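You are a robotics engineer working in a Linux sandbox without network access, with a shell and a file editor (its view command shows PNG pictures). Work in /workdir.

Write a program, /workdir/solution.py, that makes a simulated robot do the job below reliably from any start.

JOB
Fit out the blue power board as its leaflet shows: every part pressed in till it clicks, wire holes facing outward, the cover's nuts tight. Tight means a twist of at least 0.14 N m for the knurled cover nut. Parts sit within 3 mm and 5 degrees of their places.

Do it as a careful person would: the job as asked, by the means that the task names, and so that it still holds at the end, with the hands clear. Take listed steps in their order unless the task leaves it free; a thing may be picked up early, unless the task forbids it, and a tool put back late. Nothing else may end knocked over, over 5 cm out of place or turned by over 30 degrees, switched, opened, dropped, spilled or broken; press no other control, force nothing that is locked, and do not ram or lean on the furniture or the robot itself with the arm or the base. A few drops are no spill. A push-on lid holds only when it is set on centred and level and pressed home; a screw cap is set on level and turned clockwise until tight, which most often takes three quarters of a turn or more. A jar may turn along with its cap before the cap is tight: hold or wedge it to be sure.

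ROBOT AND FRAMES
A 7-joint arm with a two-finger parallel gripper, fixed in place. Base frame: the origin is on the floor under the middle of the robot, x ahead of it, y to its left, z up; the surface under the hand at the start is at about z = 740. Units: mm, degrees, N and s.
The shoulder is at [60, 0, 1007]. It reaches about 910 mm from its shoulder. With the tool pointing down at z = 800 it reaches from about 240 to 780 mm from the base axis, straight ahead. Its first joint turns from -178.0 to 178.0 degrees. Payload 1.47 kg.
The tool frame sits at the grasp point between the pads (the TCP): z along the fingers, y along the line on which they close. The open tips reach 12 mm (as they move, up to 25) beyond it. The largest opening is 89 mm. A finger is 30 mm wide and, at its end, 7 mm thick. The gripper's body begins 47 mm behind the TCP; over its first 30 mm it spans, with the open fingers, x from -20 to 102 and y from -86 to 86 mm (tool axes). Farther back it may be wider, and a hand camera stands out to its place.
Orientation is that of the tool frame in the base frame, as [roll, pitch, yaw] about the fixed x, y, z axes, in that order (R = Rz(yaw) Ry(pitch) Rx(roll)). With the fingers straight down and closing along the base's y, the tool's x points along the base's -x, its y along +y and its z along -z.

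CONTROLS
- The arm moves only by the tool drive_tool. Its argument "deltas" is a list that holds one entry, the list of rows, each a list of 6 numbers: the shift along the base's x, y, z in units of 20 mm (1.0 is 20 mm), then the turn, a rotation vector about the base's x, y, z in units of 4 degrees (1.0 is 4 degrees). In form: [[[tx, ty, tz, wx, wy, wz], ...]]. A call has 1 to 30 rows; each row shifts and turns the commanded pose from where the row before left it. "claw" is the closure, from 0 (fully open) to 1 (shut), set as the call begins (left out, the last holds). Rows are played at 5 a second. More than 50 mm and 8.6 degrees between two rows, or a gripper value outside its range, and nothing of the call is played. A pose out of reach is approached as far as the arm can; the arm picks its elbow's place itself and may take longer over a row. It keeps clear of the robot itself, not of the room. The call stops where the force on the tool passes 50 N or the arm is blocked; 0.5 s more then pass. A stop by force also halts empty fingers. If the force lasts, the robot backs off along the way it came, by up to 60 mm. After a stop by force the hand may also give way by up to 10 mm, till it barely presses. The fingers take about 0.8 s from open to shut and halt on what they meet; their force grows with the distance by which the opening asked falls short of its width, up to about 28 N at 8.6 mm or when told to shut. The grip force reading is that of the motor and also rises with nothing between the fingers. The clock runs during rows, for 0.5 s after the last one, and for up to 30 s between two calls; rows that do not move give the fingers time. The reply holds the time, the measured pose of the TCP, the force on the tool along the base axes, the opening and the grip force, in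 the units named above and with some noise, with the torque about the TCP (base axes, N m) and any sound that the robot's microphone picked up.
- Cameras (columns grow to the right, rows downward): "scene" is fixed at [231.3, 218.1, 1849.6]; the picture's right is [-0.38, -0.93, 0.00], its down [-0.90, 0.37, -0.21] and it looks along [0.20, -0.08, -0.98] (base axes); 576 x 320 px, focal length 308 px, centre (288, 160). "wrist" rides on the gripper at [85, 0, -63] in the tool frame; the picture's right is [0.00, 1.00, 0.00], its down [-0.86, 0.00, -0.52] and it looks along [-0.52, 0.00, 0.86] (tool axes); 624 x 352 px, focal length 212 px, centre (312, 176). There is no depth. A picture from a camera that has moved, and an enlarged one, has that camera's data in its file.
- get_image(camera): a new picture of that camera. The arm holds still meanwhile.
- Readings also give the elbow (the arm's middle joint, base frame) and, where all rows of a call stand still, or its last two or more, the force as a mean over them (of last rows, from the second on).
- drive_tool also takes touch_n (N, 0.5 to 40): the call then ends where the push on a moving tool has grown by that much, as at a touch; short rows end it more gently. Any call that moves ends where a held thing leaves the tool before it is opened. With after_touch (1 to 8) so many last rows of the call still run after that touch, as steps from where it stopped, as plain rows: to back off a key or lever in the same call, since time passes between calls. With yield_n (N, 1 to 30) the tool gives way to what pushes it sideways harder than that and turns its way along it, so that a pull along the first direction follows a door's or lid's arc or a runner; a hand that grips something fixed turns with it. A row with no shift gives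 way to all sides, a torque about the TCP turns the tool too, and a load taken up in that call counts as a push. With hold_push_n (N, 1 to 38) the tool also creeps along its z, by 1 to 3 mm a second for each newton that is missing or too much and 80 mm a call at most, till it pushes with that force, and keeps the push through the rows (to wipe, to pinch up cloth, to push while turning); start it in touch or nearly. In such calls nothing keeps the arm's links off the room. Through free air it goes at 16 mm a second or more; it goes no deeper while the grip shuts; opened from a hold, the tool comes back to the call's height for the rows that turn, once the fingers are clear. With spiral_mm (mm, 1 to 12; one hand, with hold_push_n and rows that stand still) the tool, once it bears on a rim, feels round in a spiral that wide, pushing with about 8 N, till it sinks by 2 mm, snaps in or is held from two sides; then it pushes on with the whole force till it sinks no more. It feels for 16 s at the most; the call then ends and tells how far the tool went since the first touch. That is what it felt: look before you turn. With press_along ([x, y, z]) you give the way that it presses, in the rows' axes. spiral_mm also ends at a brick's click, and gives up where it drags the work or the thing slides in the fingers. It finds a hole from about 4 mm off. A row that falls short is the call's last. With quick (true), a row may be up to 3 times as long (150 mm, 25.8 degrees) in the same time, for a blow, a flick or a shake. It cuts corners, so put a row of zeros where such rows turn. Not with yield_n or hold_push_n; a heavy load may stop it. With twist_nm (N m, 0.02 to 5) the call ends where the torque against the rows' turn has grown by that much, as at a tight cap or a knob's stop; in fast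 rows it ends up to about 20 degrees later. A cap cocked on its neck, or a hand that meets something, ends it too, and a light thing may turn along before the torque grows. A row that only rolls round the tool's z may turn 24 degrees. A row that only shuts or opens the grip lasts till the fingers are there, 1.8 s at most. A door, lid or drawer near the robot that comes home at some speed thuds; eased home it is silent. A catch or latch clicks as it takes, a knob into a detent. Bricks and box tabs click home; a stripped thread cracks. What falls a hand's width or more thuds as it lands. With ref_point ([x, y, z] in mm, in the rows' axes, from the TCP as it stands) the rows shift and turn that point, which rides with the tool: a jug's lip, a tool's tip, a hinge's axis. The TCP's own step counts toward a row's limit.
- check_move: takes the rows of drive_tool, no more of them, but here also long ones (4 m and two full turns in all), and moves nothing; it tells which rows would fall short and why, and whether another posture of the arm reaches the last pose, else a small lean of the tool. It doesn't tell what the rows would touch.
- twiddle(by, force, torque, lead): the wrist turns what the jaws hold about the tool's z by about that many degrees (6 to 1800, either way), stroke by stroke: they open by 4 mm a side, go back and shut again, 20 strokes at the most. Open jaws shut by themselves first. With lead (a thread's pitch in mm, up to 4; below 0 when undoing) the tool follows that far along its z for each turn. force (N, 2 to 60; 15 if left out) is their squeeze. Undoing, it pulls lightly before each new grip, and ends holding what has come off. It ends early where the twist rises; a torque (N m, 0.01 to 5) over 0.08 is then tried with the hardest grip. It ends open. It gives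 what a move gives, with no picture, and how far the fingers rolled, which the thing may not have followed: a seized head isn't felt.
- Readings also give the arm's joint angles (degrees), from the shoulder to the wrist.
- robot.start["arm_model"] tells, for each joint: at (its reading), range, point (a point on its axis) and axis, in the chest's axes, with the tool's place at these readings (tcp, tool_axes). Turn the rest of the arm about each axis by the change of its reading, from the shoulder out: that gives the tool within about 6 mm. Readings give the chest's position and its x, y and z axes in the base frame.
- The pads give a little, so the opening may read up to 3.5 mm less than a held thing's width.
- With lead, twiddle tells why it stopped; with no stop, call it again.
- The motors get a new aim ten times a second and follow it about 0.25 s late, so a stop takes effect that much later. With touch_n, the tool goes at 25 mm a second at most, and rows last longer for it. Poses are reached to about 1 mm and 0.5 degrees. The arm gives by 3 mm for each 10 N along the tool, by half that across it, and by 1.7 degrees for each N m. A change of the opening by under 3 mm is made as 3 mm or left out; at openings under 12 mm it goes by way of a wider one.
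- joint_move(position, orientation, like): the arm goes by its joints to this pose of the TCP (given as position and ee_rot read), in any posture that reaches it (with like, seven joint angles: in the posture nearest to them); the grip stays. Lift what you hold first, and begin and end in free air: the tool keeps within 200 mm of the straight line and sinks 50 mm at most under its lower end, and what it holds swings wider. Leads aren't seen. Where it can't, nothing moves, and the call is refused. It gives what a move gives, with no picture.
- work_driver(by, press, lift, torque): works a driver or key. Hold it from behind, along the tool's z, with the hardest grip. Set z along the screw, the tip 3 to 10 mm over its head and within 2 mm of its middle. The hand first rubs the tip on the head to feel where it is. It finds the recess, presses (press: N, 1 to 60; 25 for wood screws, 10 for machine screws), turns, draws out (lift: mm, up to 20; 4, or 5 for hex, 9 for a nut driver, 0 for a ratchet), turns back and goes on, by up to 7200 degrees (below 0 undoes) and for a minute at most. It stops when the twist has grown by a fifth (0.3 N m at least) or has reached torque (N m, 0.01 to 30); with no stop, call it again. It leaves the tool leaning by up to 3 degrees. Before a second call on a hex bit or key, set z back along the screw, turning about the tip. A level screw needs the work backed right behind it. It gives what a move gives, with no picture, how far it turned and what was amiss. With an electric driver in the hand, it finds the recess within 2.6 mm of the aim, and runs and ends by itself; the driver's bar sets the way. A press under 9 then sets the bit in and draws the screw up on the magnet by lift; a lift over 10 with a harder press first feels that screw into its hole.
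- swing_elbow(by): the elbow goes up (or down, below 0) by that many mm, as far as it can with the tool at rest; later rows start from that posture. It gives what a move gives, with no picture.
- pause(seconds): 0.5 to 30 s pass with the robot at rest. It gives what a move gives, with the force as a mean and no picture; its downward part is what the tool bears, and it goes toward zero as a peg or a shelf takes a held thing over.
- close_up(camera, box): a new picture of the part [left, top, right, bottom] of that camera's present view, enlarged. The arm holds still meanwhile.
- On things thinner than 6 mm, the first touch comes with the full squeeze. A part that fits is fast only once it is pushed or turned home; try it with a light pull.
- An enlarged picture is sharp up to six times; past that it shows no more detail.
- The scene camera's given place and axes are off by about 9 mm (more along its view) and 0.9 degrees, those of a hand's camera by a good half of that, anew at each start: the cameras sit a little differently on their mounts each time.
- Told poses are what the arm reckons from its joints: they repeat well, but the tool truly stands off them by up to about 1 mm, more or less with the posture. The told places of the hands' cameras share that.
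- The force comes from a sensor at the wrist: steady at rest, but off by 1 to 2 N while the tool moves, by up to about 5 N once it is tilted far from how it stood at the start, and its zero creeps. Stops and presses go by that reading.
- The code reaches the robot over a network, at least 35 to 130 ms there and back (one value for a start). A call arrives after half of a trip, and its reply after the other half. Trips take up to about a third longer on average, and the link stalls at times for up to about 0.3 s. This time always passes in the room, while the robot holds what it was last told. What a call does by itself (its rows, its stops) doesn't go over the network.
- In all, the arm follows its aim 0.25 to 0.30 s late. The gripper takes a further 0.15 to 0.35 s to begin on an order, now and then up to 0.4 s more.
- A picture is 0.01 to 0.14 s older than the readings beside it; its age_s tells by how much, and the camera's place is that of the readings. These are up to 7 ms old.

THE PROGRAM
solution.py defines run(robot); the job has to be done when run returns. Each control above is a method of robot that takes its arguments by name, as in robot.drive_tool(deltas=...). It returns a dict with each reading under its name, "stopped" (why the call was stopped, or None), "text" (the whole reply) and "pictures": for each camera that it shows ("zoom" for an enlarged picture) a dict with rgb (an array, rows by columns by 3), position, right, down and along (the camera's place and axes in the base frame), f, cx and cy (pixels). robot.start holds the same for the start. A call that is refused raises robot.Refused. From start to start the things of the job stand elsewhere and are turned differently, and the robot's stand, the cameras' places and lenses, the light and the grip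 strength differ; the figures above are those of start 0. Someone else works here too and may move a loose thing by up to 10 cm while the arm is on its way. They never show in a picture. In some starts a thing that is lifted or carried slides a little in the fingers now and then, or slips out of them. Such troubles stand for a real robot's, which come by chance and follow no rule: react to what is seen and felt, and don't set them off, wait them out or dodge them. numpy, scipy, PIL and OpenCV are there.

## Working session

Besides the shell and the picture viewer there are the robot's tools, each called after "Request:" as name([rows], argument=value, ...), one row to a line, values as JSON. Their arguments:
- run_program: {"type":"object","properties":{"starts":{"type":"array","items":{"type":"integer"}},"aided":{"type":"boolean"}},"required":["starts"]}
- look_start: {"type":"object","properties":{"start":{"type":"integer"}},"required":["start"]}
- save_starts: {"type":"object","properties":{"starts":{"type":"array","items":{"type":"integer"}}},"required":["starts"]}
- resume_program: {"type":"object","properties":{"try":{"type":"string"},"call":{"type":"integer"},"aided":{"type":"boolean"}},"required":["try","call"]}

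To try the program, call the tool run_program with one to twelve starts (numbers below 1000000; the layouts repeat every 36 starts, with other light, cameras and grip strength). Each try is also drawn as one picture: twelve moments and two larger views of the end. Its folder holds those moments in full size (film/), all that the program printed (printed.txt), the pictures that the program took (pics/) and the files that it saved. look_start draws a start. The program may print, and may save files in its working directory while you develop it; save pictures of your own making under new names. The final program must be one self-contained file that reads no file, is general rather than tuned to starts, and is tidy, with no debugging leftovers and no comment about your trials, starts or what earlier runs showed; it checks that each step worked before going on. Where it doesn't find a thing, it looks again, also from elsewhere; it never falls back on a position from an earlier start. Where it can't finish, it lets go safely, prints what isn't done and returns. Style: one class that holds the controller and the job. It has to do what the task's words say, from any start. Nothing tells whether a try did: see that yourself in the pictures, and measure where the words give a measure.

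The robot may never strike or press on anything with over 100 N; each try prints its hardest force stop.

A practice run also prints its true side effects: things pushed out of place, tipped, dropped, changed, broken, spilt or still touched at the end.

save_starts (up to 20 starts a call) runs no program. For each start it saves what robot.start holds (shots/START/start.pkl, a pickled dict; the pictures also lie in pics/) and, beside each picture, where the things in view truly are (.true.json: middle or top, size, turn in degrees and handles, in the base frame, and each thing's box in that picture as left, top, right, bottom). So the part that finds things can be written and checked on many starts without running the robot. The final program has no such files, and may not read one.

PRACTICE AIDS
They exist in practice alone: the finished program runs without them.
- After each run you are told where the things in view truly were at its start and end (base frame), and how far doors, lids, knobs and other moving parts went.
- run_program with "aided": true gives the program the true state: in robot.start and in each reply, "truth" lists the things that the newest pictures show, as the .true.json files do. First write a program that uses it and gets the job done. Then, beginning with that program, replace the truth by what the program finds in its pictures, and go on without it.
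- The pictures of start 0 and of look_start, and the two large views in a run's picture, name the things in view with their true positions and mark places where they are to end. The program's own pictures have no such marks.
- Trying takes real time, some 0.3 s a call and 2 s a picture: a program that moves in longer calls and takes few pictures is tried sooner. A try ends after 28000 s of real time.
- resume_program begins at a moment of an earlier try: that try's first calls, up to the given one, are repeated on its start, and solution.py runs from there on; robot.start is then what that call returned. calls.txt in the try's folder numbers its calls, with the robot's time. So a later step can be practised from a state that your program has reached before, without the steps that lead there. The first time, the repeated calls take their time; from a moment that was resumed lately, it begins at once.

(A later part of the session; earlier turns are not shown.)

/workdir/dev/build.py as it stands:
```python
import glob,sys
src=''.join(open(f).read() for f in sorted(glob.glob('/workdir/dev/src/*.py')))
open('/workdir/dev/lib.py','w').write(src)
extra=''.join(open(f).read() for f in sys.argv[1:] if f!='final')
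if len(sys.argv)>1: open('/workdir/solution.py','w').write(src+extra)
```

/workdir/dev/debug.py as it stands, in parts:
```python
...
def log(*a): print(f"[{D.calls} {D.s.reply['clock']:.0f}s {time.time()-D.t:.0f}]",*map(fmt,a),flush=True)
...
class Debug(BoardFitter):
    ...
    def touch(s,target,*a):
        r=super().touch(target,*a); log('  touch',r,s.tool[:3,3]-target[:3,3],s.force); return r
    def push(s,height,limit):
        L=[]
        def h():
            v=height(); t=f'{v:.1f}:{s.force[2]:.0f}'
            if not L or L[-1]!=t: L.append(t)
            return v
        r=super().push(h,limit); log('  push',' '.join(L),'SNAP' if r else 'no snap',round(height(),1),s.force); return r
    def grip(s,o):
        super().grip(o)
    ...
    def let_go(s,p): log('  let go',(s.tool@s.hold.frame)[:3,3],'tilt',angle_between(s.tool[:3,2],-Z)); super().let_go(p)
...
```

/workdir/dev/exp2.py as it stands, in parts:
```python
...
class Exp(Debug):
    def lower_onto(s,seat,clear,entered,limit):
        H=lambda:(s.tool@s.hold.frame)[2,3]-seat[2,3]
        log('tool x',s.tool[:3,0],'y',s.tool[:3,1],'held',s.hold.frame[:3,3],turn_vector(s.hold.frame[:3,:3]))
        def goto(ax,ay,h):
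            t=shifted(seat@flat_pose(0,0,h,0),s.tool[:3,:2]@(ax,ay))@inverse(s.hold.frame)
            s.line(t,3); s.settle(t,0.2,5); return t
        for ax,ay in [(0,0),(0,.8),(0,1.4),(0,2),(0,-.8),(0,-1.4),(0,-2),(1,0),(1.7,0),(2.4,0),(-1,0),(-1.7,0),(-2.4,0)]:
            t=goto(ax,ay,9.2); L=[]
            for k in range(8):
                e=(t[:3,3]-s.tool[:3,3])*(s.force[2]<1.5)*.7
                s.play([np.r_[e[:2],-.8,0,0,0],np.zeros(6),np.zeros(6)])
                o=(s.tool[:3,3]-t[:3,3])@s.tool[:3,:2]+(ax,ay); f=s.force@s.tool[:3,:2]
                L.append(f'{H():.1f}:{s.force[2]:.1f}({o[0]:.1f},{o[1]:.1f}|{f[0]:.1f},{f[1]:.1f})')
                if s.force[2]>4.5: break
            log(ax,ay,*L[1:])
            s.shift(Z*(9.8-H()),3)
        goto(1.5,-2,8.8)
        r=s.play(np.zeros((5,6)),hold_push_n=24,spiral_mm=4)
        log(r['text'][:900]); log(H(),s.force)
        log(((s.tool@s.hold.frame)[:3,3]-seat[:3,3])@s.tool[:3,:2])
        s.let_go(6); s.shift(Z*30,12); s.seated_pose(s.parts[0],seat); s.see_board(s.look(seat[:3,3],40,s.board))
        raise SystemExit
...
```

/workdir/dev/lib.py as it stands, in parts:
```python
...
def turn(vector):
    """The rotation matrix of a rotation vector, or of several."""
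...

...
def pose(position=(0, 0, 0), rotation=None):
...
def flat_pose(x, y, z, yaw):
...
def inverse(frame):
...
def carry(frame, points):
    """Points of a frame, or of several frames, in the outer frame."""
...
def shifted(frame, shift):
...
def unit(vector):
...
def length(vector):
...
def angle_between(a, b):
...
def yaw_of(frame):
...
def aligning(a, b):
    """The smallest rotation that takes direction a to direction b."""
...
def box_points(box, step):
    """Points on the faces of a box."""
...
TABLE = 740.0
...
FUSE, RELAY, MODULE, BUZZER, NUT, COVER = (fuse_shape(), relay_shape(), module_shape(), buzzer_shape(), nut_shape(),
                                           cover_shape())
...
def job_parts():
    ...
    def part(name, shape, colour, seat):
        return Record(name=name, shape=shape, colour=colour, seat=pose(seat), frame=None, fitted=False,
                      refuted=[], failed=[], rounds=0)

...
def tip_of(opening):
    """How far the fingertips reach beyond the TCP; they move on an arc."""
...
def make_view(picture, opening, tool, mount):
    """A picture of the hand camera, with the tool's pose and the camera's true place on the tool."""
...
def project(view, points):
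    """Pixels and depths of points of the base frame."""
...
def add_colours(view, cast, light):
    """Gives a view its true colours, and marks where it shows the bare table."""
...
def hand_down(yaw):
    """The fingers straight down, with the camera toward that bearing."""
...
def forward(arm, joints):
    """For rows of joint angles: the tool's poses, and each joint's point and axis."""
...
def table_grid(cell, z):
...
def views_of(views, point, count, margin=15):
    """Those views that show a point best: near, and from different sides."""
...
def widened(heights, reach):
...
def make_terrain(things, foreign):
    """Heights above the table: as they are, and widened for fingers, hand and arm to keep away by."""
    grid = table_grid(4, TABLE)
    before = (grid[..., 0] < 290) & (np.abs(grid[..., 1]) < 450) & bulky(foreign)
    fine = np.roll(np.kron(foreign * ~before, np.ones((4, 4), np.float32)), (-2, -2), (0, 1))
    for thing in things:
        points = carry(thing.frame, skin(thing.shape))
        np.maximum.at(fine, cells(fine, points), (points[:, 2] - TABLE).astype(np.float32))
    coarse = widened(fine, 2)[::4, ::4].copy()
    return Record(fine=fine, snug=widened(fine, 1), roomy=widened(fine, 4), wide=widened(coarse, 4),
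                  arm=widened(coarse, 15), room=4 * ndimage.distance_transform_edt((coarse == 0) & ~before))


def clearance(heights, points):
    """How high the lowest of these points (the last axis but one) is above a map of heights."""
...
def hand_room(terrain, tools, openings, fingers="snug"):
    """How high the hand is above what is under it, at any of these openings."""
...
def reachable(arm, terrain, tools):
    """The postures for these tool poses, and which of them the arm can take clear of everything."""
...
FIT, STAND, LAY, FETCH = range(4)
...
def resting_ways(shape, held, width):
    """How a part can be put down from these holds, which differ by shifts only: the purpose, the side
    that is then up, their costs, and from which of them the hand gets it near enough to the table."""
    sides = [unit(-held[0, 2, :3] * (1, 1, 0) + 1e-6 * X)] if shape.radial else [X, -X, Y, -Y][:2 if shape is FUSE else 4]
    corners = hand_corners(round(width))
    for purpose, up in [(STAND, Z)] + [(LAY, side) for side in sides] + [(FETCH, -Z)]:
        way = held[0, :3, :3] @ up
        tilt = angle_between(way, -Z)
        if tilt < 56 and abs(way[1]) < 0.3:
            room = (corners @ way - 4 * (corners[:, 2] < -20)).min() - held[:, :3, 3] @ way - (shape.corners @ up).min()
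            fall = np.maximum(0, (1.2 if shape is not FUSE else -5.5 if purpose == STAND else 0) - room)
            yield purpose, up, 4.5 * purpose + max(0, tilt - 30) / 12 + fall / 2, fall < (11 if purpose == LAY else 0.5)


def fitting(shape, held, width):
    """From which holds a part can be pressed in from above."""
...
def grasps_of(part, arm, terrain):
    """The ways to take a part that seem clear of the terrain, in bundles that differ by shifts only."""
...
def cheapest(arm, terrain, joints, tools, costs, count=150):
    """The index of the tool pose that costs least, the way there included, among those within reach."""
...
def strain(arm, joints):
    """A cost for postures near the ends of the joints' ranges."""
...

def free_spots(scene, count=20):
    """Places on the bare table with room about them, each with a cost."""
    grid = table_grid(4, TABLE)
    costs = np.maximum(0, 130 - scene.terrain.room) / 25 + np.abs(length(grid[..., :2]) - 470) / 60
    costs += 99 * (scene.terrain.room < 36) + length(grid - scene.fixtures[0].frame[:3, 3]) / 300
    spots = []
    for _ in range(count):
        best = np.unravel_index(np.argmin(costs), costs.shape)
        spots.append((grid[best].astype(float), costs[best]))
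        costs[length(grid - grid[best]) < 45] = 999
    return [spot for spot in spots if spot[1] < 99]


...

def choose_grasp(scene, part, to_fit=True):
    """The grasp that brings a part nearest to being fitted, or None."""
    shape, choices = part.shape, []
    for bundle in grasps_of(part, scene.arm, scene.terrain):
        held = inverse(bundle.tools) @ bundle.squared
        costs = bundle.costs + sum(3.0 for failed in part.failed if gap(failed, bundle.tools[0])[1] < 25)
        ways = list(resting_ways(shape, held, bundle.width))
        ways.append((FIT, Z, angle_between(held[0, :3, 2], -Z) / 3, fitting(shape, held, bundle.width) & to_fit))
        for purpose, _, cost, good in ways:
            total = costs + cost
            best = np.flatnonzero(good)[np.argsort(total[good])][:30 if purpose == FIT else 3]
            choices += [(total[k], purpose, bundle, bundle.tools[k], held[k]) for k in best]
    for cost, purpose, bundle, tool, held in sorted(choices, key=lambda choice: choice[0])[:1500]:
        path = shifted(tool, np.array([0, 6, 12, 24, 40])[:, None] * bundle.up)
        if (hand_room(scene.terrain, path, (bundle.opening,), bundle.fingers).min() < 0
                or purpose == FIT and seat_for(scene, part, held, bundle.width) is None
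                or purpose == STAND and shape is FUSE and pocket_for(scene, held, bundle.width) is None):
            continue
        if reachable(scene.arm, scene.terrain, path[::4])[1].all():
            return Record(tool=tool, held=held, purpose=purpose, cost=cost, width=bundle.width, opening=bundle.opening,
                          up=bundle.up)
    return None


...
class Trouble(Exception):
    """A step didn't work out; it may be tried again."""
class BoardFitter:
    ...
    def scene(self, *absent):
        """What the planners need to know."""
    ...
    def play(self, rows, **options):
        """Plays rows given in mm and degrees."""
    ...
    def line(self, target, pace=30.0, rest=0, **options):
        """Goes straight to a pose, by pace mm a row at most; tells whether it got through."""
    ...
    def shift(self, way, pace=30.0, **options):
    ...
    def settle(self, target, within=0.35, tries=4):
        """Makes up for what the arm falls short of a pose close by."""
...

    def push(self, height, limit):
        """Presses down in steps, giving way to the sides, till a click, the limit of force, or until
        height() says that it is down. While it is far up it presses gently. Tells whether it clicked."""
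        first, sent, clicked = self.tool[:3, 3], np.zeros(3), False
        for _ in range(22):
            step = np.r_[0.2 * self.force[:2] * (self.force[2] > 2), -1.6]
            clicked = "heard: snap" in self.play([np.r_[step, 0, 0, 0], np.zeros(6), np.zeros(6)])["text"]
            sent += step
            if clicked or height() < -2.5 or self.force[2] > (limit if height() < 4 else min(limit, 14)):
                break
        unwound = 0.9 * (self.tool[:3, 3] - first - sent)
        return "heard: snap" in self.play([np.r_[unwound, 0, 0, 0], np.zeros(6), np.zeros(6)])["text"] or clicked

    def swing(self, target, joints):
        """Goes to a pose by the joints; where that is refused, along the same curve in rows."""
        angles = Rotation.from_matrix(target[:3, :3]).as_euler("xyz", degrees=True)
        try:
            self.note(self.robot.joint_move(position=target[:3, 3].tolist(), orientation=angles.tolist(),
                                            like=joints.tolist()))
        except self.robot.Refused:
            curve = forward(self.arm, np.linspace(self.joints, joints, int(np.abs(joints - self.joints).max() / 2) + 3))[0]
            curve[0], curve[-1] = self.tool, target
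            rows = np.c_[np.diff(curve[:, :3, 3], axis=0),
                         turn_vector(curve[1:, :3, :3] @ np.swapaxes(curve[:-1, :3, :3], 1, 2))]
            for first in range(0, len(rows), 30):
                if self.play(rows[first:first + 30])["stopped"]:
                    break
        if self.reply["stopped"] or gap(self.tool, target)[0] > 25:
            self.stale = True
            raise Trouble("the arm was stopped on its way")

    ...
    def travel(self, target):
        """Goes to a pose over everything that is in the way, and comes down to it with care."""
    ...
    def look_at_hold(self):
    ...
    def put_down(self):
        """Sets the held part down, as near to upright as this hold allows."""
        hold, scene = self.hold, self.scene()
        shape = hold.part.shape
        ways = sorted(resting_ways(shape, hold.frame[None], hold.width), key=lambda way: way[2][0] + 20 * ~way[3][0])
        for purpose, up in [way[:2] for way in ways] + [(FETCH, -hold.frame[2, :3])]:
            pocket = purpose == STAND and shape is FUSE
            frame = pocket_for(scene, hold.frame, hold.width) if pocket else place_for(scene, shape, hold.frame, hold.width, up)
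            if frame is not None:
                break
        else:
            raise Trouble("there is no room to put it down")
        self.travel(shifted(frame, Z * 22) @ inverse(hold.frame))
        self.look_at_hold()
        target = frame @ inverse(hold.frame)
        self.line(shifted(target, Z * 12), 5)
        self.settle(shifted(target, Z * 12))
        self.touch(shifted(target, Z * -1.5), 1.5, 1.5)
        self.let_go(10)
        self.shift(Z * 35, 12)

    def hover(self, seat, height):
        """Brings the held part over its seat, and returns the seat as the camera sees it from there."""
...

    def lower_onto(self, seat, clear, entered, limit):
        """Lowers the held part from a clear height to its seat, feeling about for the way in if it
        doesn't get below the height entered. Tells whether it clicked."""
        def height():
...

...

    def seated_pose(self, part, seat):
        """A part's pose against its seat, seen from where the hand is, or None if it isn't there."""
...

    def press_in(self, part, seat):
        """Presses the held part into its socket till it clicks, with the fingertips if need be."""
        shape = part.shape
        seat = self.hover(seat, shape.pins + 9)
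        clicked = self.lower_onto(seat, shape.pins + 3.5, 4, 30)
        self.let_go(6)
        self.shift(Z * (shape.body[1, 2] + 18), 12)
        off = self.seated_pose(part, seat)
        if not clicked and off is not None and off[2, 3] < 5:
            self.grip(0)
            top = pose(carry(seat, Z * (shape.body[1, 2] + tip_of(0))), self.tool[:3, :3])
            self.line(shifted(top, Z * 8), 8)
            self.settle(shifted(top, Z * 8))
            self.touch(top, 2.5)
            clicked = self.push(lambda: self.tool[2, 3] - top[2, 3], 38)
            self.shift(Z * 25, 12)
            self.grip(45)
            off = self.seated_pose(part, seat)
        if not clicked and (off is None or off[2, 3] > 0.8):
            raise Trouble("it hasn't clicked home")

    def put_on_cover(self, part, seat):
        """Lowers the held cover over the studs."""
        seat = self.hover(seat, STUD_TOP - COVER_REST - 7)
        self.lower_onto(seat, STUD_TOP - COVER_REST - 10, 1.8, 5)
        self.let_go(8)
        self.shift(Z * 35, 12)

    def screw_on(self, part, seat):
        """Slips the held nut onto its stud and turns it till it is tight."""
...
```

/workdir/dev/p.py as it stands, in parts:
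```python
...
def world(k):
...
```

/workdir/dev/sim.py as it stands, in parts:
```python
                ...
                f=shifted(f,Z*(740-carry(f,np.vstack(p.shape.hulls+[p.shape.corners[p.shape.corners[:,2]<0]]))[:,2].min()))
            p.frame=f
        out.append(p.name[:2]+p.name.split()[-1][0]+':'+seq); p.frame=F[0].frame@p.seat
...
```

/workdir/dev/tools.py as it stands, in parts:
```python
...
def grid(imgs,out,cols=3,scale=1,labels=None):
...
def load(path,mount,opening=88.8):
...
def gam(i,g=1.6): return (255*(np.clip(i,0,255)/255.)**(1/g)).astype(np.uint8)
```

Request:
resume_program(try="017_start0", call=302)

```text
start 0: the program ran to its end; ended at 617 s after 204 calls; force stops 0; side effects: none; picture: runs/018_start0/film.png
truly, at the start (base frame, mm): blue power board middle [545.0, 53.0, 765.0], turned -89.0 degrees; clear fuse cover middle [665.0, 76.0, 747.0], turned -89.0 degrees; black relay middle [540.0, 404.0, 754.0], turned -136.0 degrees; grey relay middle [345.0, 166.0, 754.0], turned -28.0 degrees; yellow relay middle [668.0, 371.0, 754.0], turned 118.0 degrees; teal relay middle [620.0, 232.0, 761.0], turned 169.0 degrees; purple blade fuse middle [356.0, -325.0, 742.0], turned 132.0 degrees; orange blade fuse middle [452.0, -309.0, 742.0], turned -26.0 degrees; brown blade fuse middle [744.0, -298.0, 742.0], turned -75.0 degrees; red blade fuse middle [595.0, -173.0, 756.0], turned -12.0 degrees; blue blade fuse middle [673.0, -306.0, 742.0], turned 130.0 degrees; yellow blade fuse middle [469.0, -217.0, 749.0], turned -178.0 degrees; finned converter module middle [367.0, 362.0, 754.0], turned -167.0 degrees; round alarm buzzer middle [697.0, -76.0, 751.0], turned -34.0 degrees; six pole terminal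 middle [798.0, -312.0, 747.0], turned -86.0 degrees; two pole terminal middle [645.0, -138.0, 753.0], turned 113.0 degrees
truly, at the end (base frame, mm): blue power board middle [545.0, 53.0, 765.0], turned -89.0 degrees; clear fuse cover middle [665.0, 76.0, 747.0], turned -89.0 degrees; black relay middle [540.0, 404.0, 754.0], turned -136.0 degrees; grey relay middle [345.0, 166.0, 754.0], turned -28.0 degrees; yellow relay middle [668.0, 371.0, 754.0], turned 118.0 degrees; teal relay middle [620.0, 232.0, 761.0], turned 169.0 degrees; purple blade fuse middle [543.0, 138.0, 761.0], turned 91.0 degrees; finned converter module middle [367.0, 362.0, 754.0], turned -167.0 degrees; round alarm buzzer middle [697.0, -76.0, 751.0], turned -34.0 degrees; six pole terminal middle [798.0, -312.0, 747.0], turned -86.0 degrees; four pole terminal middle [633.0, -215.0, 753.0], turned 108.0 degrees; three pole terminal middle [722.0, -164.0, 747.0], turned -77.0 degrees; five pole terminal middle [380.0, -76.0, 747.0], turned -160.0 degrees; knurled cover nut middle [438.0, 59.0, 746.0], turned -15.0 degrees; knurled cover nut middle [421.0, -211.0, 746.0], turned 134.0 degrees; relay holder middle [573.0, 273.0, 749.0], turned -90.0 degrees
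0.9,0.9|-0.0,-2.1) 8.6:2.2(0.8,0.9|0.5,-2.6) 7.7:3.0(0.8,1.0|0.2,-2.7) 7.3:3.5(0.9,1.0|0.1,-2.7) 7.1:3.9(0.9,1.0|-0.1,-2.7) 6.7:5.6(1.0,1.0|-0.7,-2.5)
[393 503s 368] 0 -0.8 7.9:1.7(0.4,-0.7|0.4,-0.2) 7.7:2.5(0.4,-0.7|0.8,-0.1) 6.9:3.7(0.4,-0.7|0.2,0.3) 6.7:4.4(0.5,-0.7|-0.3,0.4) 6.5:6.3(1.0,-0.7|-1.0,0.7)
[406 515s 383] 0 -1.4 8.2:2.0(0.1,-0.6|1.4,1.9) 7.4:4.0(0.4,-0.8|-0.1,2.6) 7.4:4.1(0.4,-0.8|-0.1,2.6) 6.8:4.3(0.3,-1.0|0.8,2.7) 6.7:5.9(0.3,-0.9|0.8,2.2)
[419 528s 399] 0 -2 8.4:1.7(-0.0,-1.6|0.9,2.0) 8.0:2.8(0.2,-1.6|-0.4,2.8) 7.4:3.8(0.1,-1.6|0.2,3.3) 7.1:4.2(0.1,-1.6|0.1,3.4) 6.8:4.9(0.1,-1.5|0.7,2.3)
[432 541s 423] 1 0 8.0:2.0(0.8,-0.3|-0.3,-1.7) 7.2:2.9(1.0,-0.2|0.2,-1.4) 7.0:4.0(1.0,-0.2|0.2,-1.9) 7.0:4.0(1.0,-0.2|0.2,-1.9) 6.4:5.6(1.2,-0.4|-0.8,-0.8)
[444 552s 441] 1.7 0 8.1:1.9(1.8,0.1|0.3,0.2) 7.5:2.4(1.9,-0.0|0.2,0.5) 7.0:3.8(2.0,0.3|-0.1,0.5) 6.7:4.6(2.1,0.3|-0.5,0.5)
[456 564s 465] 2.4 0 7.8:2.2(2.1,-0.2|0.2,0.3) 7.5:2.6(2.2,-0.2|0.3,0.3) 7.0:4.3(2.4,-0.1|-0.4,0.5) 7.0:5.2(2.4,-0.1|-0.9,0.6)
[470 578s 489] -1 0 8.1:0.6(-1.2,0.5|0.4,0.1) 7.5:0.6(-0.7,-0.5|0.3,0.3) 7.5:2.2(-1.0,0.5|-0.0,0.3) 7.5:2.8(-1.0,0.5|-0.0,0.2) 7.5:4.5(-0.8,0.5|-0.6,0.6) 7.5:6.0(-0.8,0.4|0.1,1.0)
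[481 588s 507] -1.7 0 7.4:0.4(-2.1,-1.1|0.1,0.3) 7.5:2.2(-1.2,0.5|0.2,-0.9) 7.5:4.8(-1.2,0.5|-0.9,-0.4)
[494 600s 529] -2.4 0 7.9:0.4(-3.2,-0.4|0.8,0.0) 7.9:0.4(-2.1,0.3|0.6,0.1) 7.4:1.2(-2.0,0.3|0.7,-0.1) 7.4:2.6(-2.5,-0.3|1.1,0.5) 7.4:4.9(-2.4,-0.3|-0.3,0.8)
[502 606s 551]   ! drive_tool [heard: snap] stopped in row 5: it sank and bears again, or is held from two sides; the commanded pose is now the measured o [548.2 138 787.7]  
[502 614s 551] clock: 613.5
position: [548.2, 138.0, 787.7]
ee_rot: [180.0, -0.3, 1.3]
wrist_force: [0.2, 0.7, 3.0]
mean force: [-0.43, -0.05, 9.58]
ft_torque: [-0.02, -0.02, -0.01]
grip_width: 5.2
gripper_force: 26.1
joint angles: [14.2, 22.3, 1.7, 120.1, -1.3, 37.3, 15.5]
elbow: [214.7, 40.9, 1258.2]
joints allow a turn about the tool's z of: [200.0, -230.0]
the tool went since the first touch: [-1.0, -3.2, -7.0]
chest position: [-0.1, -0.1, 1007.1]
chest axes: [[1.0, 0.0, 0.0], [0.0, 1.0, 0.0], [0.0, 0.0, 1.0]]
heard: snap
stopped in row 5: it sank and bears again, or is held from two sides; the commanded pose is now the measured one
[502 614s 551] 0.2 [-0.4 -0.1 9.6]
[502 614s 551] [1.4 -0]
[502 614s 551]   let go [543.8 138 757.3] tilt 0.3
[505 616s 555] x006 seated [-0.2 0 -0.1] [0.4 -0.2 0.2]
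[506 616s 556] x007 board [-0.4 0.4 0.2] [0 0 0] 0.7
```

```bash
cd /workdir; head -22 runs/018_start0/printed.txt | cut -c1-260
```

```text
[302 401s 267] == purple fuse 0
[312 412s 277] x001 insp purple fuse [549.5 -260 757.8] up [0.12 0.02 0.99] low 8.21 sc 57.28 0.5 0.85 lead 19.79 shade [0.27 0.48 -0.85]
[312 412s 279] grasp purple fuse [F 1.5 tilt 7 w 5 15 jaws [1 -0 -0]]
[317 424s 287] x002 last [0.1 -0.3 0] [0 -0 0.3] 0.68
[323 432s 291]   touch False [0.3 -1.3 0.1] [0.5 0 0.2]
[324 434s 292]   shut 5.2 [0.5 0.5 0.1]
[327 436s 295] x003 held [-0.3 -0 0.4] [0.2 -3.5 -0.1] 0.56
[331 442s 301] x004 held [0 -0 0.4] [0.1 2.2 -0.1] 0.55
[331 442s 301] x005 board [-0.5 0.3 0.1] [0 0 0] 0.76
[331 442s 301] tool x [1 0 0.1] y [0 -1 0] held [-4.6 -0.1 30.3] [127.4 126.5 1.9]
[343 454s 313] 0 0 8.0:1.7(0.7,-0.1|-0.1,-0.5) 7.7:2.3(0.7,-0.1|0.3,-0.3) 7.4:3.6(1.0,-0.0|-0.1,0.0) 7.2:4.4(1.1,-0.1|-0.5,0.1) 7.1:5.9(1.0,-0.1|-0.1,0.7)
[354 464s 325] 0 0.8 8.9:2.3(0.2,0.2|0.7,-2.3) 7.9:2.9(0.1,0.3|0.6,-2.2) 7.9:3.0(0.1,0.3|0.6,-2.2) 7.5:3.7(0.0,0.3|0.5,-2.1) 7.0:4.9(-0.1,0.2|0.4,-2.0)
[366 476s 338] 0 1.4 8.0:3.1(-0.3,1.1|1.0,-2.2) 7.7:3.5(-0.4,1.1|0.9,-2.1) 7.6:3.9(-0.4,1.1|0.8,-2.1) 7.4:5.5(-0.2,0.9|0.5,-1.9)
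[380 490s 352] 0 2 8.6:1.5(0.9,0.9|-0.0,-2.1) 8.6:2.2(0.8,0.9|0.5,-2.6) 7.7:3.0(0.8,1.0|0.2,-2.7) 7.3:3.5(0.9,1.0|0.1,-2.7) 7.1:3.9(0.9,1.0|-0.1,-2.7) 6.7:5.6(1.0,1.0|-0.7,-2.5)
[393 503s 368] 0 -0.8 7.9:1.7(0.4,-0.7|0.4,-0.2) 7.7:2.5(0.4,-0.7|0.8,-0.1) 6.9:3.7(0.4,-0.7|0.2,0.3) 6.7:4.4(0.5,-0.7|-0.3,0.4) 6.5:6.3(1.0,-0.7|-1.0,0.7)
[406 515s 383] 0 -1.4 8.2:2.0(0.1,-0.6|1.4,1.9) 7.4:4.0(0.4,-0.8|-0.1,2.6) 7.4:4.1(0.4,-0.8|-0.1,2.6) 6.8:4.3(0.3,-1.0|0.8,2.7) 6.7:5.9(0.3,-0.9|0.8,2.2)
[419 528s 399] 0 -2 8.4:1.7(-0.0,-1.6|0.9,2.0) 8.0:2.8(0.2,-1.6|-0.4,2.8) 7.4:3.8(0.1,-1.6|0.2,3.3) 7.1:4.2(0.1,-1.6|0.1,3.4) 6.8:4.9(0.1,-1.5|0.7,2.3)
[432 541s 423] 1 0 8.0:2.0(0.8,-0.3|-0.3,-1.7) 7.2:2.9(1.0,-0.2|0.2,-1.4) 7.0:4.0(1.0,-0.2|0.2,-1.9) 7.0:4.0(1.0,-0.2|0.2,-1.9) 6.4:5.6(1.2,-0.4|-0.8,-0.8)
[444 552s 441] 1.7 0 8.1:1.9(1.8,0.1|0.3,0.2) 7.5:2.4(1.9,-0.0|0.2,0.5) 7.0:3.8(2.0,0.3|-0.1,0.5) 6.7:4.6(2.1,0.3|-0.5,0.5)
[456 564s 465] 2.4 0 7.8:2.2(2.1,-0.2|0.2,0.3) 7.5:2.6(2.2,-0.2|0.3,0.3) 7.0:4.3(2.4,-0.1|-0.4,0.5) 7.0:5.2(2.4,-0.1|-0.9,0.6)
[470 578s 489] -1 0 8.1:0.6(-1.2,0.5|0.4,0.1) 7.5:0.6(-0.7,-0.5|0.3,0.3) 7.5:2.2(-1.0,0.5|-0.0,0.3) 7.5:2.8(-1.0,0.5|-0.0,0.2) 7.5:4.5(-0.8,0.5|-0.6,0.6) 7.5:6.0(-0.8,0.4|0.1,1.0)
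[481 588s 507] -1.7 0 7.4:0.4(-2.1,-1.1|0.1,0.3) 7.5:2.2(-1.2,0.5|0.2,-0.9) 7.5:4.8(-1.2,0.5|-0.9,-0.4)
```

```bash
cd /workdir && python3 - <<'E'
s=open('dev/exp2.py').read()
a=s.index("        for ax,ay in [(0,0)"); b=s.index("        s.let_go(6)")
s=s[:a]+'''        for ax,ay,F in [(-1,0,10),(-2.2,0,10),(-1.5,2,10),(4,0,10),(1,3.2,10),(-1.5,-2,26)]:
            t=goto(ax,ay,9.8); c=s.reply['clock']
            r=s.play(np.zeros((5,6)),hold_push_n=F,spiral_mm=4)
            log(ax,ay,'took',s.reply['clock']-c,r['stopped'],'snap' in r['text'],r.get('the tool went since the first touch'),'H',H(),s.force,((s.tool@s.hold.frame)[:3,3]-seat[:3,3])@s.tool[:3,:2],angle_between(s.tool[:3,2],t[:3,2]))
            if F<20: s.shift(Z*(14-H()),3); s.look_at_hold()
'''+s[b:]
open('dev/exp2.py','w').write(s)
E
python3 dev/build.py dev/debug.py dev/exp2.py
```

```text
(no output)
```

Request:
resume_program(try="017_start0", call=302)

```text
start 0: the program crashed; ended at 561 s after 80 calls; force stops 0; side effects: none; picture: runs/019_start0/film.png
truly, at the start (base frame, mm): blue power board middle [545.0, 53.0, 765.0], turned -89.0 degrees; clear fuse cover middle [665.0, 76.0, 747.0], turned -89.0 degrees; black relay middle [540.0, 404.0, 754.0], turned -136.0 degrees; grey relay middle [345.0, 166.0, 754.0], turned -28.0 degrees; yellow relay middle [668.0, 371.0, 754.0], turned 118.0 degrees; teal relay middle [620.0, 232.0, 761.0], turned 169.0 degrees; purple blade fuse middle [356.0, -325.0, 742.0], turned 132.0 degrees; orange blade fuse middle [452.0, -309.0, 742.0], turned -26.0 degrees; brown blade fuse middle [744.0, -298.0, 742.0], turned -75.0 degrees; red blade fuse middle [595.0, -173.0, 756.0], turned -12.0 degrees; blue blade fuse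 middle [673.0, -306.0, 742.0], turned 130.0 degrees; yellow blade fuse middle [469.0, -217.0, 749.0], turned -178.0 degrees; finned converter module middle [367.0, 362.0, 754.0], turned -167.0 degrees; round alarm buzzer middle [697.0, -76.0, 751.0], turned -34.0 degrees; six pole terminal middle [798.0, -312.0, 747.0], turned -86.0 degrees; two pole terminal middle [645.0, -138.0, 753.0], turned 113.0 degrees
truly, at the end (base frame, mm): blue power board middle [540.0, 51.0, 765.0], turned -87.0 degrees; black relay middle [540.0, 404.0, 754.0], turned -136.0 degrees; grey relay middle [345.0, 166.0, 754.0], turned -28.0 degrees; yellow relay middle [668.0, 371.0, 754.0], turned 118.0 degrees; teal relay middle [620.0, 232.0, 761.0], turned 169.0 degrees; purple blade fuse middle [535.0, 137.0, 761.0], turned 93.0 degrees; finned converter module middle [367.0, 362.0, 754.0], turned -167.0 degrees; round alarm buzzer middle [697.0, -76.0, 751.0], turned -34.0 degrees; six pole terminal middle [798.0, -312.0, 747.0], turned -86.0 degrees; four pole terminal middle [633.0, -215.0, 753.0], turned 108.0 degrees; three pole terminal middle [722.0, -164.0, 747.0], turned -77.0 degrees; five pole terminal middle [380.0, -76.0, 747.0], turned -160.0 degrees; knurled cover nut middle [438.0, 59.0, 746.0], turned -15.0 degrees; knurled cover nut middle [421.0, -211.0, 746.0], turned 134.0 degrees; relay holder middle [573.0, 273.0, 749.0], turned -90.0 degrees; power board leaflet middle [851.0, 29.0, 873.0], turned -91.0 degrees
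w 5: it sank and bears again, or is held from two sides; the commanded pose is now the measured o [554.7 138.5 786.8]  
[361 516s 131] 4 0 took 4.1 stopped in row 5: it sank and bears again, or is held from two sides; the commanded pose is now the measured one False [0.9 -0.4 -5.9] H -0.26 [0.7 -0.2 6.6] [4.8 -0] 0.93
[363 518s 133] x009 held [-0.1 -0 -0] [0 -0.1 0.2] 0.69
[369 539s 168] 1 3.2 took 17.4 None False [-6.2 4.1 -5.6] H 1.08 [1.9 -0.7 8] [-6.6 -0.6] 2.1
[371 541s 172] x010 held [-0.4 -0.4 0.2] [-1.5 -8.7 1] 0.54
[378 546s 193]   ! drive_tool [heard: snap] stopped in row 5: it sank and bears again, or is held from two sides; the commanded pose is now the measured o [538.9 137.2 784.6]  
[378 558s 193] -1.5 -2 took 11.5 stopped in row 5: it sank and bears again, or is held from two sides; the commanded pose is now the measured one True [-5.6 -2 -7.4] H -3.3 [-0.3 -2 9.1] [-6.9 0.1] 0.69
[378 558s 193]   let go [535.1 137.8 754] tilt 7.2
[381 560s 198] x011 seated [0.2 -0 0.2] [0.7 1.4 1.2]
[382 560s 198] x012 board NONE 0.2
Traceback (most recent call last):
  File "solution.py", line 2263, in run
    s.fit_out()
    ~~~~~~~~~^^
  File "solution.py", line 2283, in fit_out
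    try: s.advance(s.parts[0])
         ~~~~~~~~~^^^^^^^^^^^^
  File "solution.py", line 2230, in advance
    super().advance(part)
    ~~~~~~~~~~~~~~~^^^^^^
  File "solution.py", line 2123, in advance
    (self.put_on_cover if part.shape is COVER else self.screw_on if part.shape is NUT else self.press_in)(part, seat)
    ~~~~~~~~~~~~~~~~~~~~~~~~~~~~~~~~~~~~~~~~~~~~~~~~~~~~~~~~~~~~~~~~~~~~~~~~~~~~~~~~~~~~~~~~~~~~~~~~~~~~~^^^^^^^^^^^^
  File "solution.py", line 2050, in press_in
    clicked = self.lower_onto(seat, shape.pins + 3.5, 4, 30)
  File "solution.py", line 2280, in lower_onto
    s.let_go(6); s.shift(Z*30,12); s.seated_pose(s.parts[0],seat); s.see_board(s.look(seat[:3,3],40,s.board))
                                                                   ~~~~~~~~~~~^^^^^^^^^^^^^^^^^^^^^^^^^^^^^^^
  File "solution.py", line 2237, in see_board
    try: f=super().see_board(view); return f
           ~~~~~~~~~~~~~~~~~^^^^^^
  File "solution.py", line 1950, in see_board
    raise Trouble("the board isn't where it was")
<run_path>.Trouble: the board isn't where it was
```

```bash
cd /workdir; grep -v '  ! ' runs/019_start0/printed.txt | cut -c1-260
```

```text
[302 401s 1] == purple fuse 0
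[312 412s 12] x001 insp purple fuse [549.5 -259.8 756] up [0.07 -0.01 1] low 6.45 sc 62.74 0.65 0.86 lead 13.66 shade [0.26 0.47 -0.9]
[312 412s 14] grasp purple fuse [F 1.7 tilt 4 w 5 15 jaws [1 -0 -0]]
[317 424s 23] x002 last [0.1 -0.2 0] [-0 -0 -0.1] 0.89
[319 429s 26]   touch False [0.2 -0.4 -1.1] [-0.3 0.2 0.1]
[320 431s 28]   shut 5.2 [-0.4 0.2 0.1]
[323 433s 30] x003 held [0.1 -0.1 0.8] [0.2 1.7 -0.3] 0.63
[327 438s 37] x004 held [0 0 -0.3] [-0.1 -0.8 0.1] 0.62
[327 438s 37] x005 board [-0.6 0.5 0.3] [0 0 -0.1] 0.75
[327 438s 37] tool x [1 0 -0] y [0 -1 0] held [-0.2 -0.1 31.4] [-126.3 -126.9 0.5]
[334 461s 67] -1 0 took 17.4 None False [-0.5 0.4 -4] H 2.3 [0.6 0.2 8] [-0.3 -0.4] 0.41
[336 462s 70] x006 held [0.3 -0 -0.7] [0.2 6.8 0] 0.62
[343 480s 90] -2.2 0 took 13.4 stopped in row 5: it sank and bears again, or is held from two sides; the commanded pose is now the measured one True [0.4 -0.6 -6.8] H 0.01 [1.7 -1 7.8] [-1 -0] 0.91
[345 482s 92] x007 held [0 -0 -0.2] [0.1 -2.2 0.2] 0.7
[352 504s 117] -1.5 2 took 17.4 None False [-1.6 2.1 -5.5] H 1.27 [0.2 0.3 8] [-2 0.4] 1.1
[354 506s 120] x008 held [0.4 -0.1 0.1] [0 10.3 -0.2] 0.68
[361 516s 131] 4 0 took 4.1 stopped in row 5: it sank and bears again, or is held from two sides; the commanded pose is now the measured one False [0.9 -0.4 -5.9] H -0.26 [0.7 -0.2 6.6] [4.8 -0] 0.93
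[363 518s 133] x009 held [-0.1 -0 -0] [0 -0.1 0.2] 0.69
[369 539s 168] 1 3.2 took 17.4 None False [-6.2 4.1 -5.6] H 1.08 [1.9 -0.7 8] [-6.6 -0.6] 2.1
[371 541s 172] x010 held [-0.4 -0.4 0.2] [-1.5 -8.7 1] 0.54
[378 558s 193] -1.5 -2 took 11.5 stopped in row 5: it sank and bears again, or is held from two sides; the commanded pose is now the measured one True [-5.6 -2 -7.4] H -3.3 [-0.3 -2 9.1] [-6.9 0.1] 0.69
[378 558s 193]   let go [535.1 137.8 754] tilt 7.2
[381 560s 198] x011 seated [0.2 -0 0.2] [0.7 1.4 1.2]
[382 560s 198] x012 board NONE 0.2
Traceback (most recent call last):
  File "solution.py", line 2263, in run
    s.fit_out()
    ~~~~~~~~~^^
  File "solution.py", line 2283, in fit_out
    try: s.advance(s.parts[0])
         ~~~~~~~~~^^^^^^^^^^^^
  File "solution.py", line 2230, in advance
    super().advance(part)
    ~~~~~~~~~~~~~~~^^^^^^
  File "solution.py", line 2123, in advance
    (self.put_on_cover if part.shape is COVER else self.screw_on if part.shape is NUT else self.press_in)(part, seat)
    ~~~~~~~~~~~~~~~~~~~~~~~~~~~~~~~~~~~~~~~~~~~~~~~~~~~~~~~~~~~~~~~~~~~~~~~~~~~~~~~~~~~~~~~~~~~~~~~~~~~~~^^^^^^^^^^^^
  File "solution.py", line 2050, in press_in
    clicked = self.lower_onto(seat, shape.pins + 3.5, 4, 30)
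  File "solution.py", line 2280, in lower_onto
    s.let_go(6); s.shift(Z*30,12); s.seated_pose(s.parts[0],seat); s.see_board(s.look(seat[:3,3],40,s.board))
                                                                   ~~~~~~~~~~~^^^^^^^^^^^^^^^^^^^^^^^^^^^^^^^
  File "solution.py", line 2237, in see_board
    try: f=super().see_board(view); return f
           ~~~~~~~~~~~~~~~~~^^^^^^
  File "solution.py", line 1950, in see_board
    raise Trouble("the board isn't where it was")
<run_path>.Trouble: the board isn't where it was
```

```bash
cd /workdir && export OMP_NUM_THREADS=1 && cat >> dev/tools.py <<'E'
def rec(run,n):
    f=sorted(glob.glob(f'/workdir/runs/{run}*/x{n:03d}_*.pkl'))[0]; d=pickle.load(open(f,'rb')); V=[]
    for p in d['views']:
        v=make_view(dict(rgb=cv2.imdecode(p['png'],1)[...,::-1],f=p['f'],cx=p['centre'][0]+.5,cy=p['centre'][1]+.5),p['opening'],p['tool'],inverse(p['tool'])@p['camera'])
        V.append(add_colours(v,*d['cast']))
    d['views']=V; return Record(**d)
def crop(v,pt,r,size=200,img=None):
    px,dp=project(v,np.asarray(pt,float)); z=size/2/(r*v.f/dp); M=np.c_[np.eye(2)*z,size/2-z*px]
    return cv2.warpAffine(gam(v.rgb,1.3) if img is None else img,M,(size,size),flags=cv2.INTER_CUBIC)
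E
cd dev && python3 -c "
from tools import *
d=rec('017',96); I=[crop(v,(468.3,-217.8,749),22,300) for v in d.views]
s=rec('017',85); P=np.array([582,-377,762.]); I+=[crop(v,P,70,300) for v in views_of(s.views,P,3)]
grid(I,'/tmp/a.png',3)"
```

```text
(no output)
```

View /tmp/a.png

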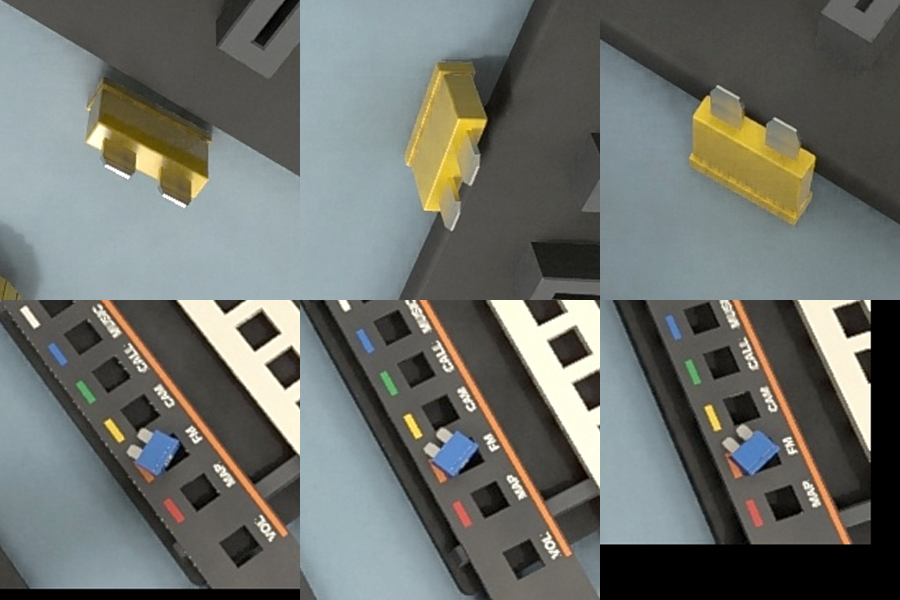

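```bash
cd /workdir/dev && export OMP_NUM_THREADS=1 && cat p.py && python3 - <<'E'
from p import *
F,parts,fo=world(0); p=[q for q in parts if q.name=='yellow fuse'][0]
p.frame=pose((450,-100,740+12.3),turn(Z*40)@turn(X*180))
T=make_terrain(F+[q for q in parts if q is not p],fo)
R=[]
for b in grasps_of(p,arm,T):
    held=inverse(b.tools)@b.squared
    for purpose,up,cost,good in resting_ways(p.shape,held,b.width):
        tot=b.costs+cost; k=np.argmin(tot+99*~good)
        R.append((purpose,round(tot[k],1),bool(good[k]),round(b.costs[k],1),round(b.width),round(angle_between(b.tools[0][:3,2],-Z)),round(angle_between(held[0,:3,:3]@up,-Z))))
for q in (2,3): print(sorted([r for r in R if r[0]==q],key=lambda r:r[1]+99*(not r[2]))[:5])
E
```

```text
from tools import *
start=pickle.load(open('/workdir/shots/0/start.pkl','rb')); arm=arm_record(start)
def world(k):
    w=pickle.load(open(f'/workdir/dev/w{k}.pkl','rb')); steps=job_parts(); parts=[p for s in steps for p in s]
    F=[Record(shape=sh,frame=f,colour=None) for sh,f in zip((BOARD,SMALL_TRAY,RELAY_TRAY),w['F'])]
    for p in parts: p.frame=w['parts'].get(p.name,w['cover'])
    return F,parts,strangers(w['H'],F+parts)
if __name__=='__main__':
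  for k in map(int,sys.argv[1:]):
    F,parts,fo=world(k); out=[]; t=time.time()
    for i,p in enumerate(parts):
        T=make_terrain(F+[q for q in parts if q is not p],fo); sc=Record(arm=arm,terrain=T,fixtures=F,joints=np.array([0,0,0,120,0,60,0.]))
        p.frame=on_support(p.shape,p.frame,T); V=viewpoints(sc,MOUNT,carry(p.frame,p.shape.middle),p.shape.radius,190,3) if p.colour else None
        if V is not None:
            E=[unit(carry(v,MOUNT[:3,3])-p.frame[:3,3]) for v in V]; m=min([angle_between(E[a],E[a-1]) for a in range(len(E))],default=0)
            if m<35: out.append('VIEW%d'%m)
        g=choose_grasp(sc,p); out.append(p.name[:2]+p.name.split()[-1][0]+':'+('NONE%s'%p.frame[:3,3].round().tolist() if g is None else 'FSLK'[g.purpose]+'%.1f'%(g.cost-4.5*g.purpose)))
        p.frame=F[0].frame@p.seat
    print(k,round(time.time()-t),' '.join(out),flush=True)
[(2, np.float64(17.0), True, np.float64(4.1), 19, 65, 25), (2, np.float64(17.3), True, np.float64(3.7), 19, 60, 30), (2, np.float64(17.8), True, np.float64(4.9), 19, 65, 25), (2, np.float64(18.1), True, np.float64(4.5), 19, 60, 30), (2, np.float64(18.2), True, np.float64(3.7), 19, 55, 35)]
[(3, np.float64(14.5), True, np.float64(1.0), 5, 0, 0), (3, np.float64(14.5), True, np.float64(1.0), 5, 0, 0), (3, np.float64(14.6), True, np.float64(1.1), 5, 5, 5), (3, np.float64(14.6), True, np.float64(1.1), 5, 5, 5), (3, np.float64(14.6), True, np.float64(1.1), 5, 5, 5)]
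```

```bash
cd /workdir/dev && cat > ed.py <<'E'
import glob
def sub(old,new,count=1):
    hits=[f for f in glob.glob('/workdir/dev/src/*.py')+['/workdir/dev/debug.py'] if old in open(f).read()]
    assert len(hits)==1 and (count==0 or open(hits[0]).read().count(old)==count),(old[:70],hits,[open(h).read().count(old) for h in hits])
    s=open(hits[0]).read(); open(hits[0],'w').write(s.replace(old,new))
def block(first,until,new):
    """replace from the text first up to (not including) the text until"""
    hits=[f for f in glob.glob('/workdir/dev/src/*.py')+['/workdir/dev/debug.py'] if first in open(f).read()]
    assert len(hits)==1,(first,hits); s=open(hits[0]).read(); assert s.count(first)==1,first
    a=s.index(first); b=len(s) if until is None else s.index(until,a+len(first)); open(hits[0],'w').write(s[:a]+new+s[b:])
E
python3 - <<'E'
from ed import *
# planner: toppling, escalation, staging
sub("refuted=[], failed=[], rounds=0)","refuted=[], failed=[], aims=[], rounds=0)")
sub("""    sides = [unit(-held[0, 2, :3] * (1, 1, 0) + 1e-6 * X)] if shape.radial else [X, -X, Y, -Y][:2 if shape is FUSE else 4]
""","""    sides = [X, -X, unit(X - Z), unit(-X - Z)] if shape is FUSE else [X, -X, Y, -Y]
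    if shape.radial:
        sides = [unit(-held[0, 2, :3] * (1, 1, 0) + 1e-6 * X)]
""")
sub("""yield purpose, up, 4.5 * purpose + max(0, tilt - 30) / 12 + fall / 2, fall < (11 if purpose == LAY else 0.5)""",
"""cost = 4.5 * purpose + max(0, tilt - 30) / 12 + fall / 2 + (-0.9 < up[2] < 0)
            yield purpose, up, cost, fall < (11 if purpose == LAY else 0.5)""")
sub("""            total = costs + cost
""","""            total = costs + cost + 3 * part.aims.count(purpose)
""")
block("def free_spots(","def choose_grasp(",'''def free_spots(scene, count=24):
    """Places on the bare table with room about them, each with a cost; near ones are better."""
    grid, terrain = table_grid(4, TABLE), scene.terrain
    costs = np.maximum(0, 105 - terrain.room) / 25 + np.maximum(0, 130 - terrain.inland) / 50 + 99 * (terrain.room < 36)
    costs += np.abs(length(grid[..., :2]) - 470) / 60
    for end in (scene.fixtures[0].frame, forward(scene.arm, scene.joints[None])[0][0]):
        costs += length(grid[..., :2] - end[:2, 3]) / 350
    spots = []
    for _ in range(count):
        best = np.unravel_index(np.argmin(costs), costs.shape)
        spots.append((grid[best].astype(float), costs[best]))
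        costs[length(grid - grid[best]) < 45] = 999
    return [spot for spot in spots if spot[1] < 99]


def next_grasps(shape, frames, up, tilt):
    """For a part at rest with this side up: tool poses, so far off the vertical, that would right it."""
    centres, tools = carry(frames, shape.body.mean(0)), []
    for way in [Z] if abs(up[2]) < 0.8 else [X, -X, Y, -Y]:
        outward = unit(frames[:, :3, :3] @ way * (1, 1, 0))
        back, jaws = np.sin(np.radians(tilt)) * outward + np.cos(np.radians(tilt)) * Z, np.cross(outward, Z)
        tools.append(pose(centres + back * 22 + Z * 14, np.stack([np.cross(back, jaws), jaws, -back], -1)))
    return np.stack(tools, 1)


def place_for(scene, shape, held, width, up):
    """The pose in which to set a held part down on the table with this side up, or None."""
    terrain = scene.terrain
    rest = pose(Z * -(shape.corners @ up).min(), aligning(up, Z) if up[2] > -0.99 else turn(X * 180))
    rest[:2, 3] -= carry(rest, shape.middle)[:2]
    places = [(flat_pose(*spot, yaw) @ rest, cost) for spot, cost in free_spots(scene) for yaw in range(0, 360, 20)]
    if not places:
        return None
    frames, costs = map(np.array, zip(*places))
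    lift = np.maximum(0, -hand_room(terrain, frames @ inverse(held), (width, width + 10), "roomy"))
    lift += 99 * (clearance(terrain.wide, carry(frames, box_points(shape.body, 8))) < -0.5)
    good = lift < min(lift.min(), 13) + 0.5
    frames, costs = shifted(frames, lift[:, None] * Z)[good], costs[good]
    if up[2] < 0.5 and good.any():
        strains = 0
        for tilt in (52, 66):
            ahead = next_grasps(shape, frames, up, tilt)
            joints, fine = reachable(scene.arm, terrain, ahead.reshape(-1, 4, 4))
            fine &= hand_room(terrain, ahead.reshape(-1, 4, 4), (width + 10,), "roomy") > 0
            strains = strains + np.where(fine, 3 * strain(scene.arm, joints), 8).reshape(ahead.shape[:2])
        costs += strains.min(1)
    best = cheapest(scene.arm, terrain, scene.joints, frames @ inverse(held), costs)
    return None if best is None else frames[best]


''')
sub("""                  arm=widened(coarse, 15), room=4 * ndimage.distance_transform_edt((coarse == 0) & ~before))""",
"""                  arm=widened(coarse, 15), room=4 * ndimage.distance_transform_edt((coarse == 0) & ~before),
                  inland=4 * ndimage.distance_transform_edt(foreign == 0))""")
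# pushing
block("    def push(self","    def swing(",'''    def push(self, height, rim, limit):
        """Presses down in steps, giving way to the sides, till a click, the limit of force, or until
        height() says that it is down. Above the height rim it presses gently. Tells whether it clicked."""
        first, sent, clicked = self.tool[:3, 3], np.zeros(3), False
        for _ in range(24):
            step = np.r_[0.2 * self.force[:2] * (self.force[2] > 2), -1.9]
            clicked = "heard: snap" in self.play([np.r_[step, 0, 0, 0], np.zeros(6), np.zeros(6)])["text"]
            sent += step
            if clicked or height() < -2.5 or self.force[2] > (limit if height() < rim else min(limit, 13)):
                break
        unwound = 0.9 * (self.tool[:3, 3] - first - sent)
        return "heard: snap" in self.play([np.r_[unwound, 0, 0, 0], np.zeros(6), np.zeros(6)])["text"] or clicked

''')
block("    def lower_onto(self","    def seated_pose(",'''    def lower_onto(self, seat, clear, rim, limit):
        """Lowers the held part from a clear height to its seat, and feels about for the way in if it
        doesn't get below the height rim. Tells whether it clicked."""
        def height():
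            return (self.tool @ self.hold.frame)[2, 3] - seat[2, 3]

        tries = [(0, 0, 0), (1.8, 0, 0), (-1.8, 0, 0), (0, 1.6, 0), (0, -1.6, 0), (3.4, 0, 0), (-3.4, 0, 0)]
        if self.hold.part.shape is BUZZER:
            tries[1:1] = [(0, 0, 14), (0, 0, -14)]
        for aside, across, yaw in tries:
            start = shifted(seat @ flat_pose(0, 0, clear, yaw), self.tool[:3, :2] @ (aside, across)) @ inverse(self.hold.frame)
            self.line(start, 3)
            self.settle(start, 0.4, 3)
            self.touch(shifted(start, Z * -(clear + 1)), 2.5)
            clicked = self.push(height, rim, limit)
            if clicked or height() < rim:
                return clicked
            self.shift(Z * (clear + 1 - height()), 4)
            self.look_at_hold()
            if not fitting(self.hold.part.shape, self.hold.frame, self.hold.width):
                break
        raise Trouble("it doesn't go in")

''')
block("    def press_in(self","    def put_on_cover(",'''    def press_in(self, part, seat):
        """Presses the held part into its socket till it clicks."""
        shape = part.shape
        seat = self.hover(seat, shape.pins + 9)
        clicked = self.lower_onto(seat, shape.pins + 3.5, shape.pins - 0.6, 30)
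        self.let_go(6)
        self.shift(Z * (shape.body[1, 2] + 18), 12)
        if not clicked:
            self.press_home(part, seat)

    def press_home(self, part, seat):
        """Gives a part that stands in its socket the last push, with the shut fingertips."""
        off = self.seated_pose(part, seat)
        if off is None or off[2, 3] > part.shape.pins - 1:
            raise Trouble("it doesn't stand in its socket")
        self.grip(0)
        top = pose(carry(seat, Z * (part.shape.body[1, 2] + tip_of(0))), hand_down(yaw_of(self.tool)))
        self.line(shifted(top, Z * (off[2, 3] + 4)), 8)
        self.settle(shifted(top, Z * (off[2, 3] + 4)))
        self.touch(top, 2.5)
        clicked = self.push(lambda: self.tool[2, 3] - top[2, 3], 99, 38)
        self.shift(Z * 25, 12)
        self.grip(45)
        if not clicked:
            off = self.seated_pose(part, seat)
            if off is None or off[2, 3] > 0.8:
                raise Trouble("it hasn't clicked home")

''')
sub("""        self.travel(shifted(frame, Z * 22) @ inverse(hold.frame))
""","""        hold.part.aims.append(purpose)
        self.travel(shifted(frame, Z * 22) @ inverse(hold.frame))
""")
sub("def push(s,height,limit):","def push(s,height,rim,limit):")
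sub("super().push(h,limit)","super().push(h,rim,limit)")
E
python3 build.py; sed -i 's/^            p.frame=f$/            p.frame=f; p.aims.append(purpose)\n            if abs(up[2]+.7)<.1: p.frame=pose(f[:3,3],aligning(f[:3,:3]@(up*(1,1,0)),Z)@f[:3,:3]); p.frame[2,3]=742.5/' sim.py; export OMP_NUM_THREADS=1 OPENBLAS_NUM_THREADS=1; (python3 sim.py 0 3 14 > o1.txt 2>&1 & python3 sim.py 24 27 28 > o2.txt 2>&1; wait); cat o1.txt o2.txt
```

```text
0 71 puf:SF orf:SF brf:SF ref:F blf:LSF yef:LSF coc:F len:F rin:F blr:LSF grr:SF yer:SF ter:SF bub:SF mom:F 6 t:SF 2 t:SF 4 t:LSF 3 t:SF 5 t:SF
3 74 puf:F orf:LSF brf:LSF ref:LSF blf:SF yef:SF coc:F len:F rin:F blr:SF grr:LSF yer:LSF ter:SF bub:L? mom:F 6 t:SF 2 t:SF 4 t:LSF 3 t:SF 5 t:SF
14 78 puf:SF orf:SF brf:SF ref:SF blf:SF yef:SF coc:F len:F rin:F blr:SF grr:SF yer:SF ter:LSF bub:SF mom:SF 6 t:SF 2 t:LSF 4 t:SF 3 t:LSF 5 t:SF
24 71 puf:SF orf:LSF brf:LSF ref:SF blf:SF yef:SF coc:F len:! rin:F blr:LSF grr:SF yer:LSF ter:SF bub:SF mom:F 6 t:SF 2 t:SF 4 t:SF 3 t:SF 5 t:LSF
27 86 puf:LSF orf:LSF brf:SF ref:LSF blf:SF yef:SF coc:F len:KL? rin:F blr:SF grr:SF yer:LSF ter:SF bub:SF mom:F 6 t:LSF 2 t:LSF 4 t:SF 3 t:SF 5 t:LSF
28 92 puf:LSF orf:LSF brf:LLSF ref:SF blf:SF yef:SF coc:F len:F rin:F blr:SF grr:F yer:SF ter:SF bub:SF mom:F 6 t:LSF 2 t:KLSF 4 t:LSF 3 t:SF 5 t:LSF
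```

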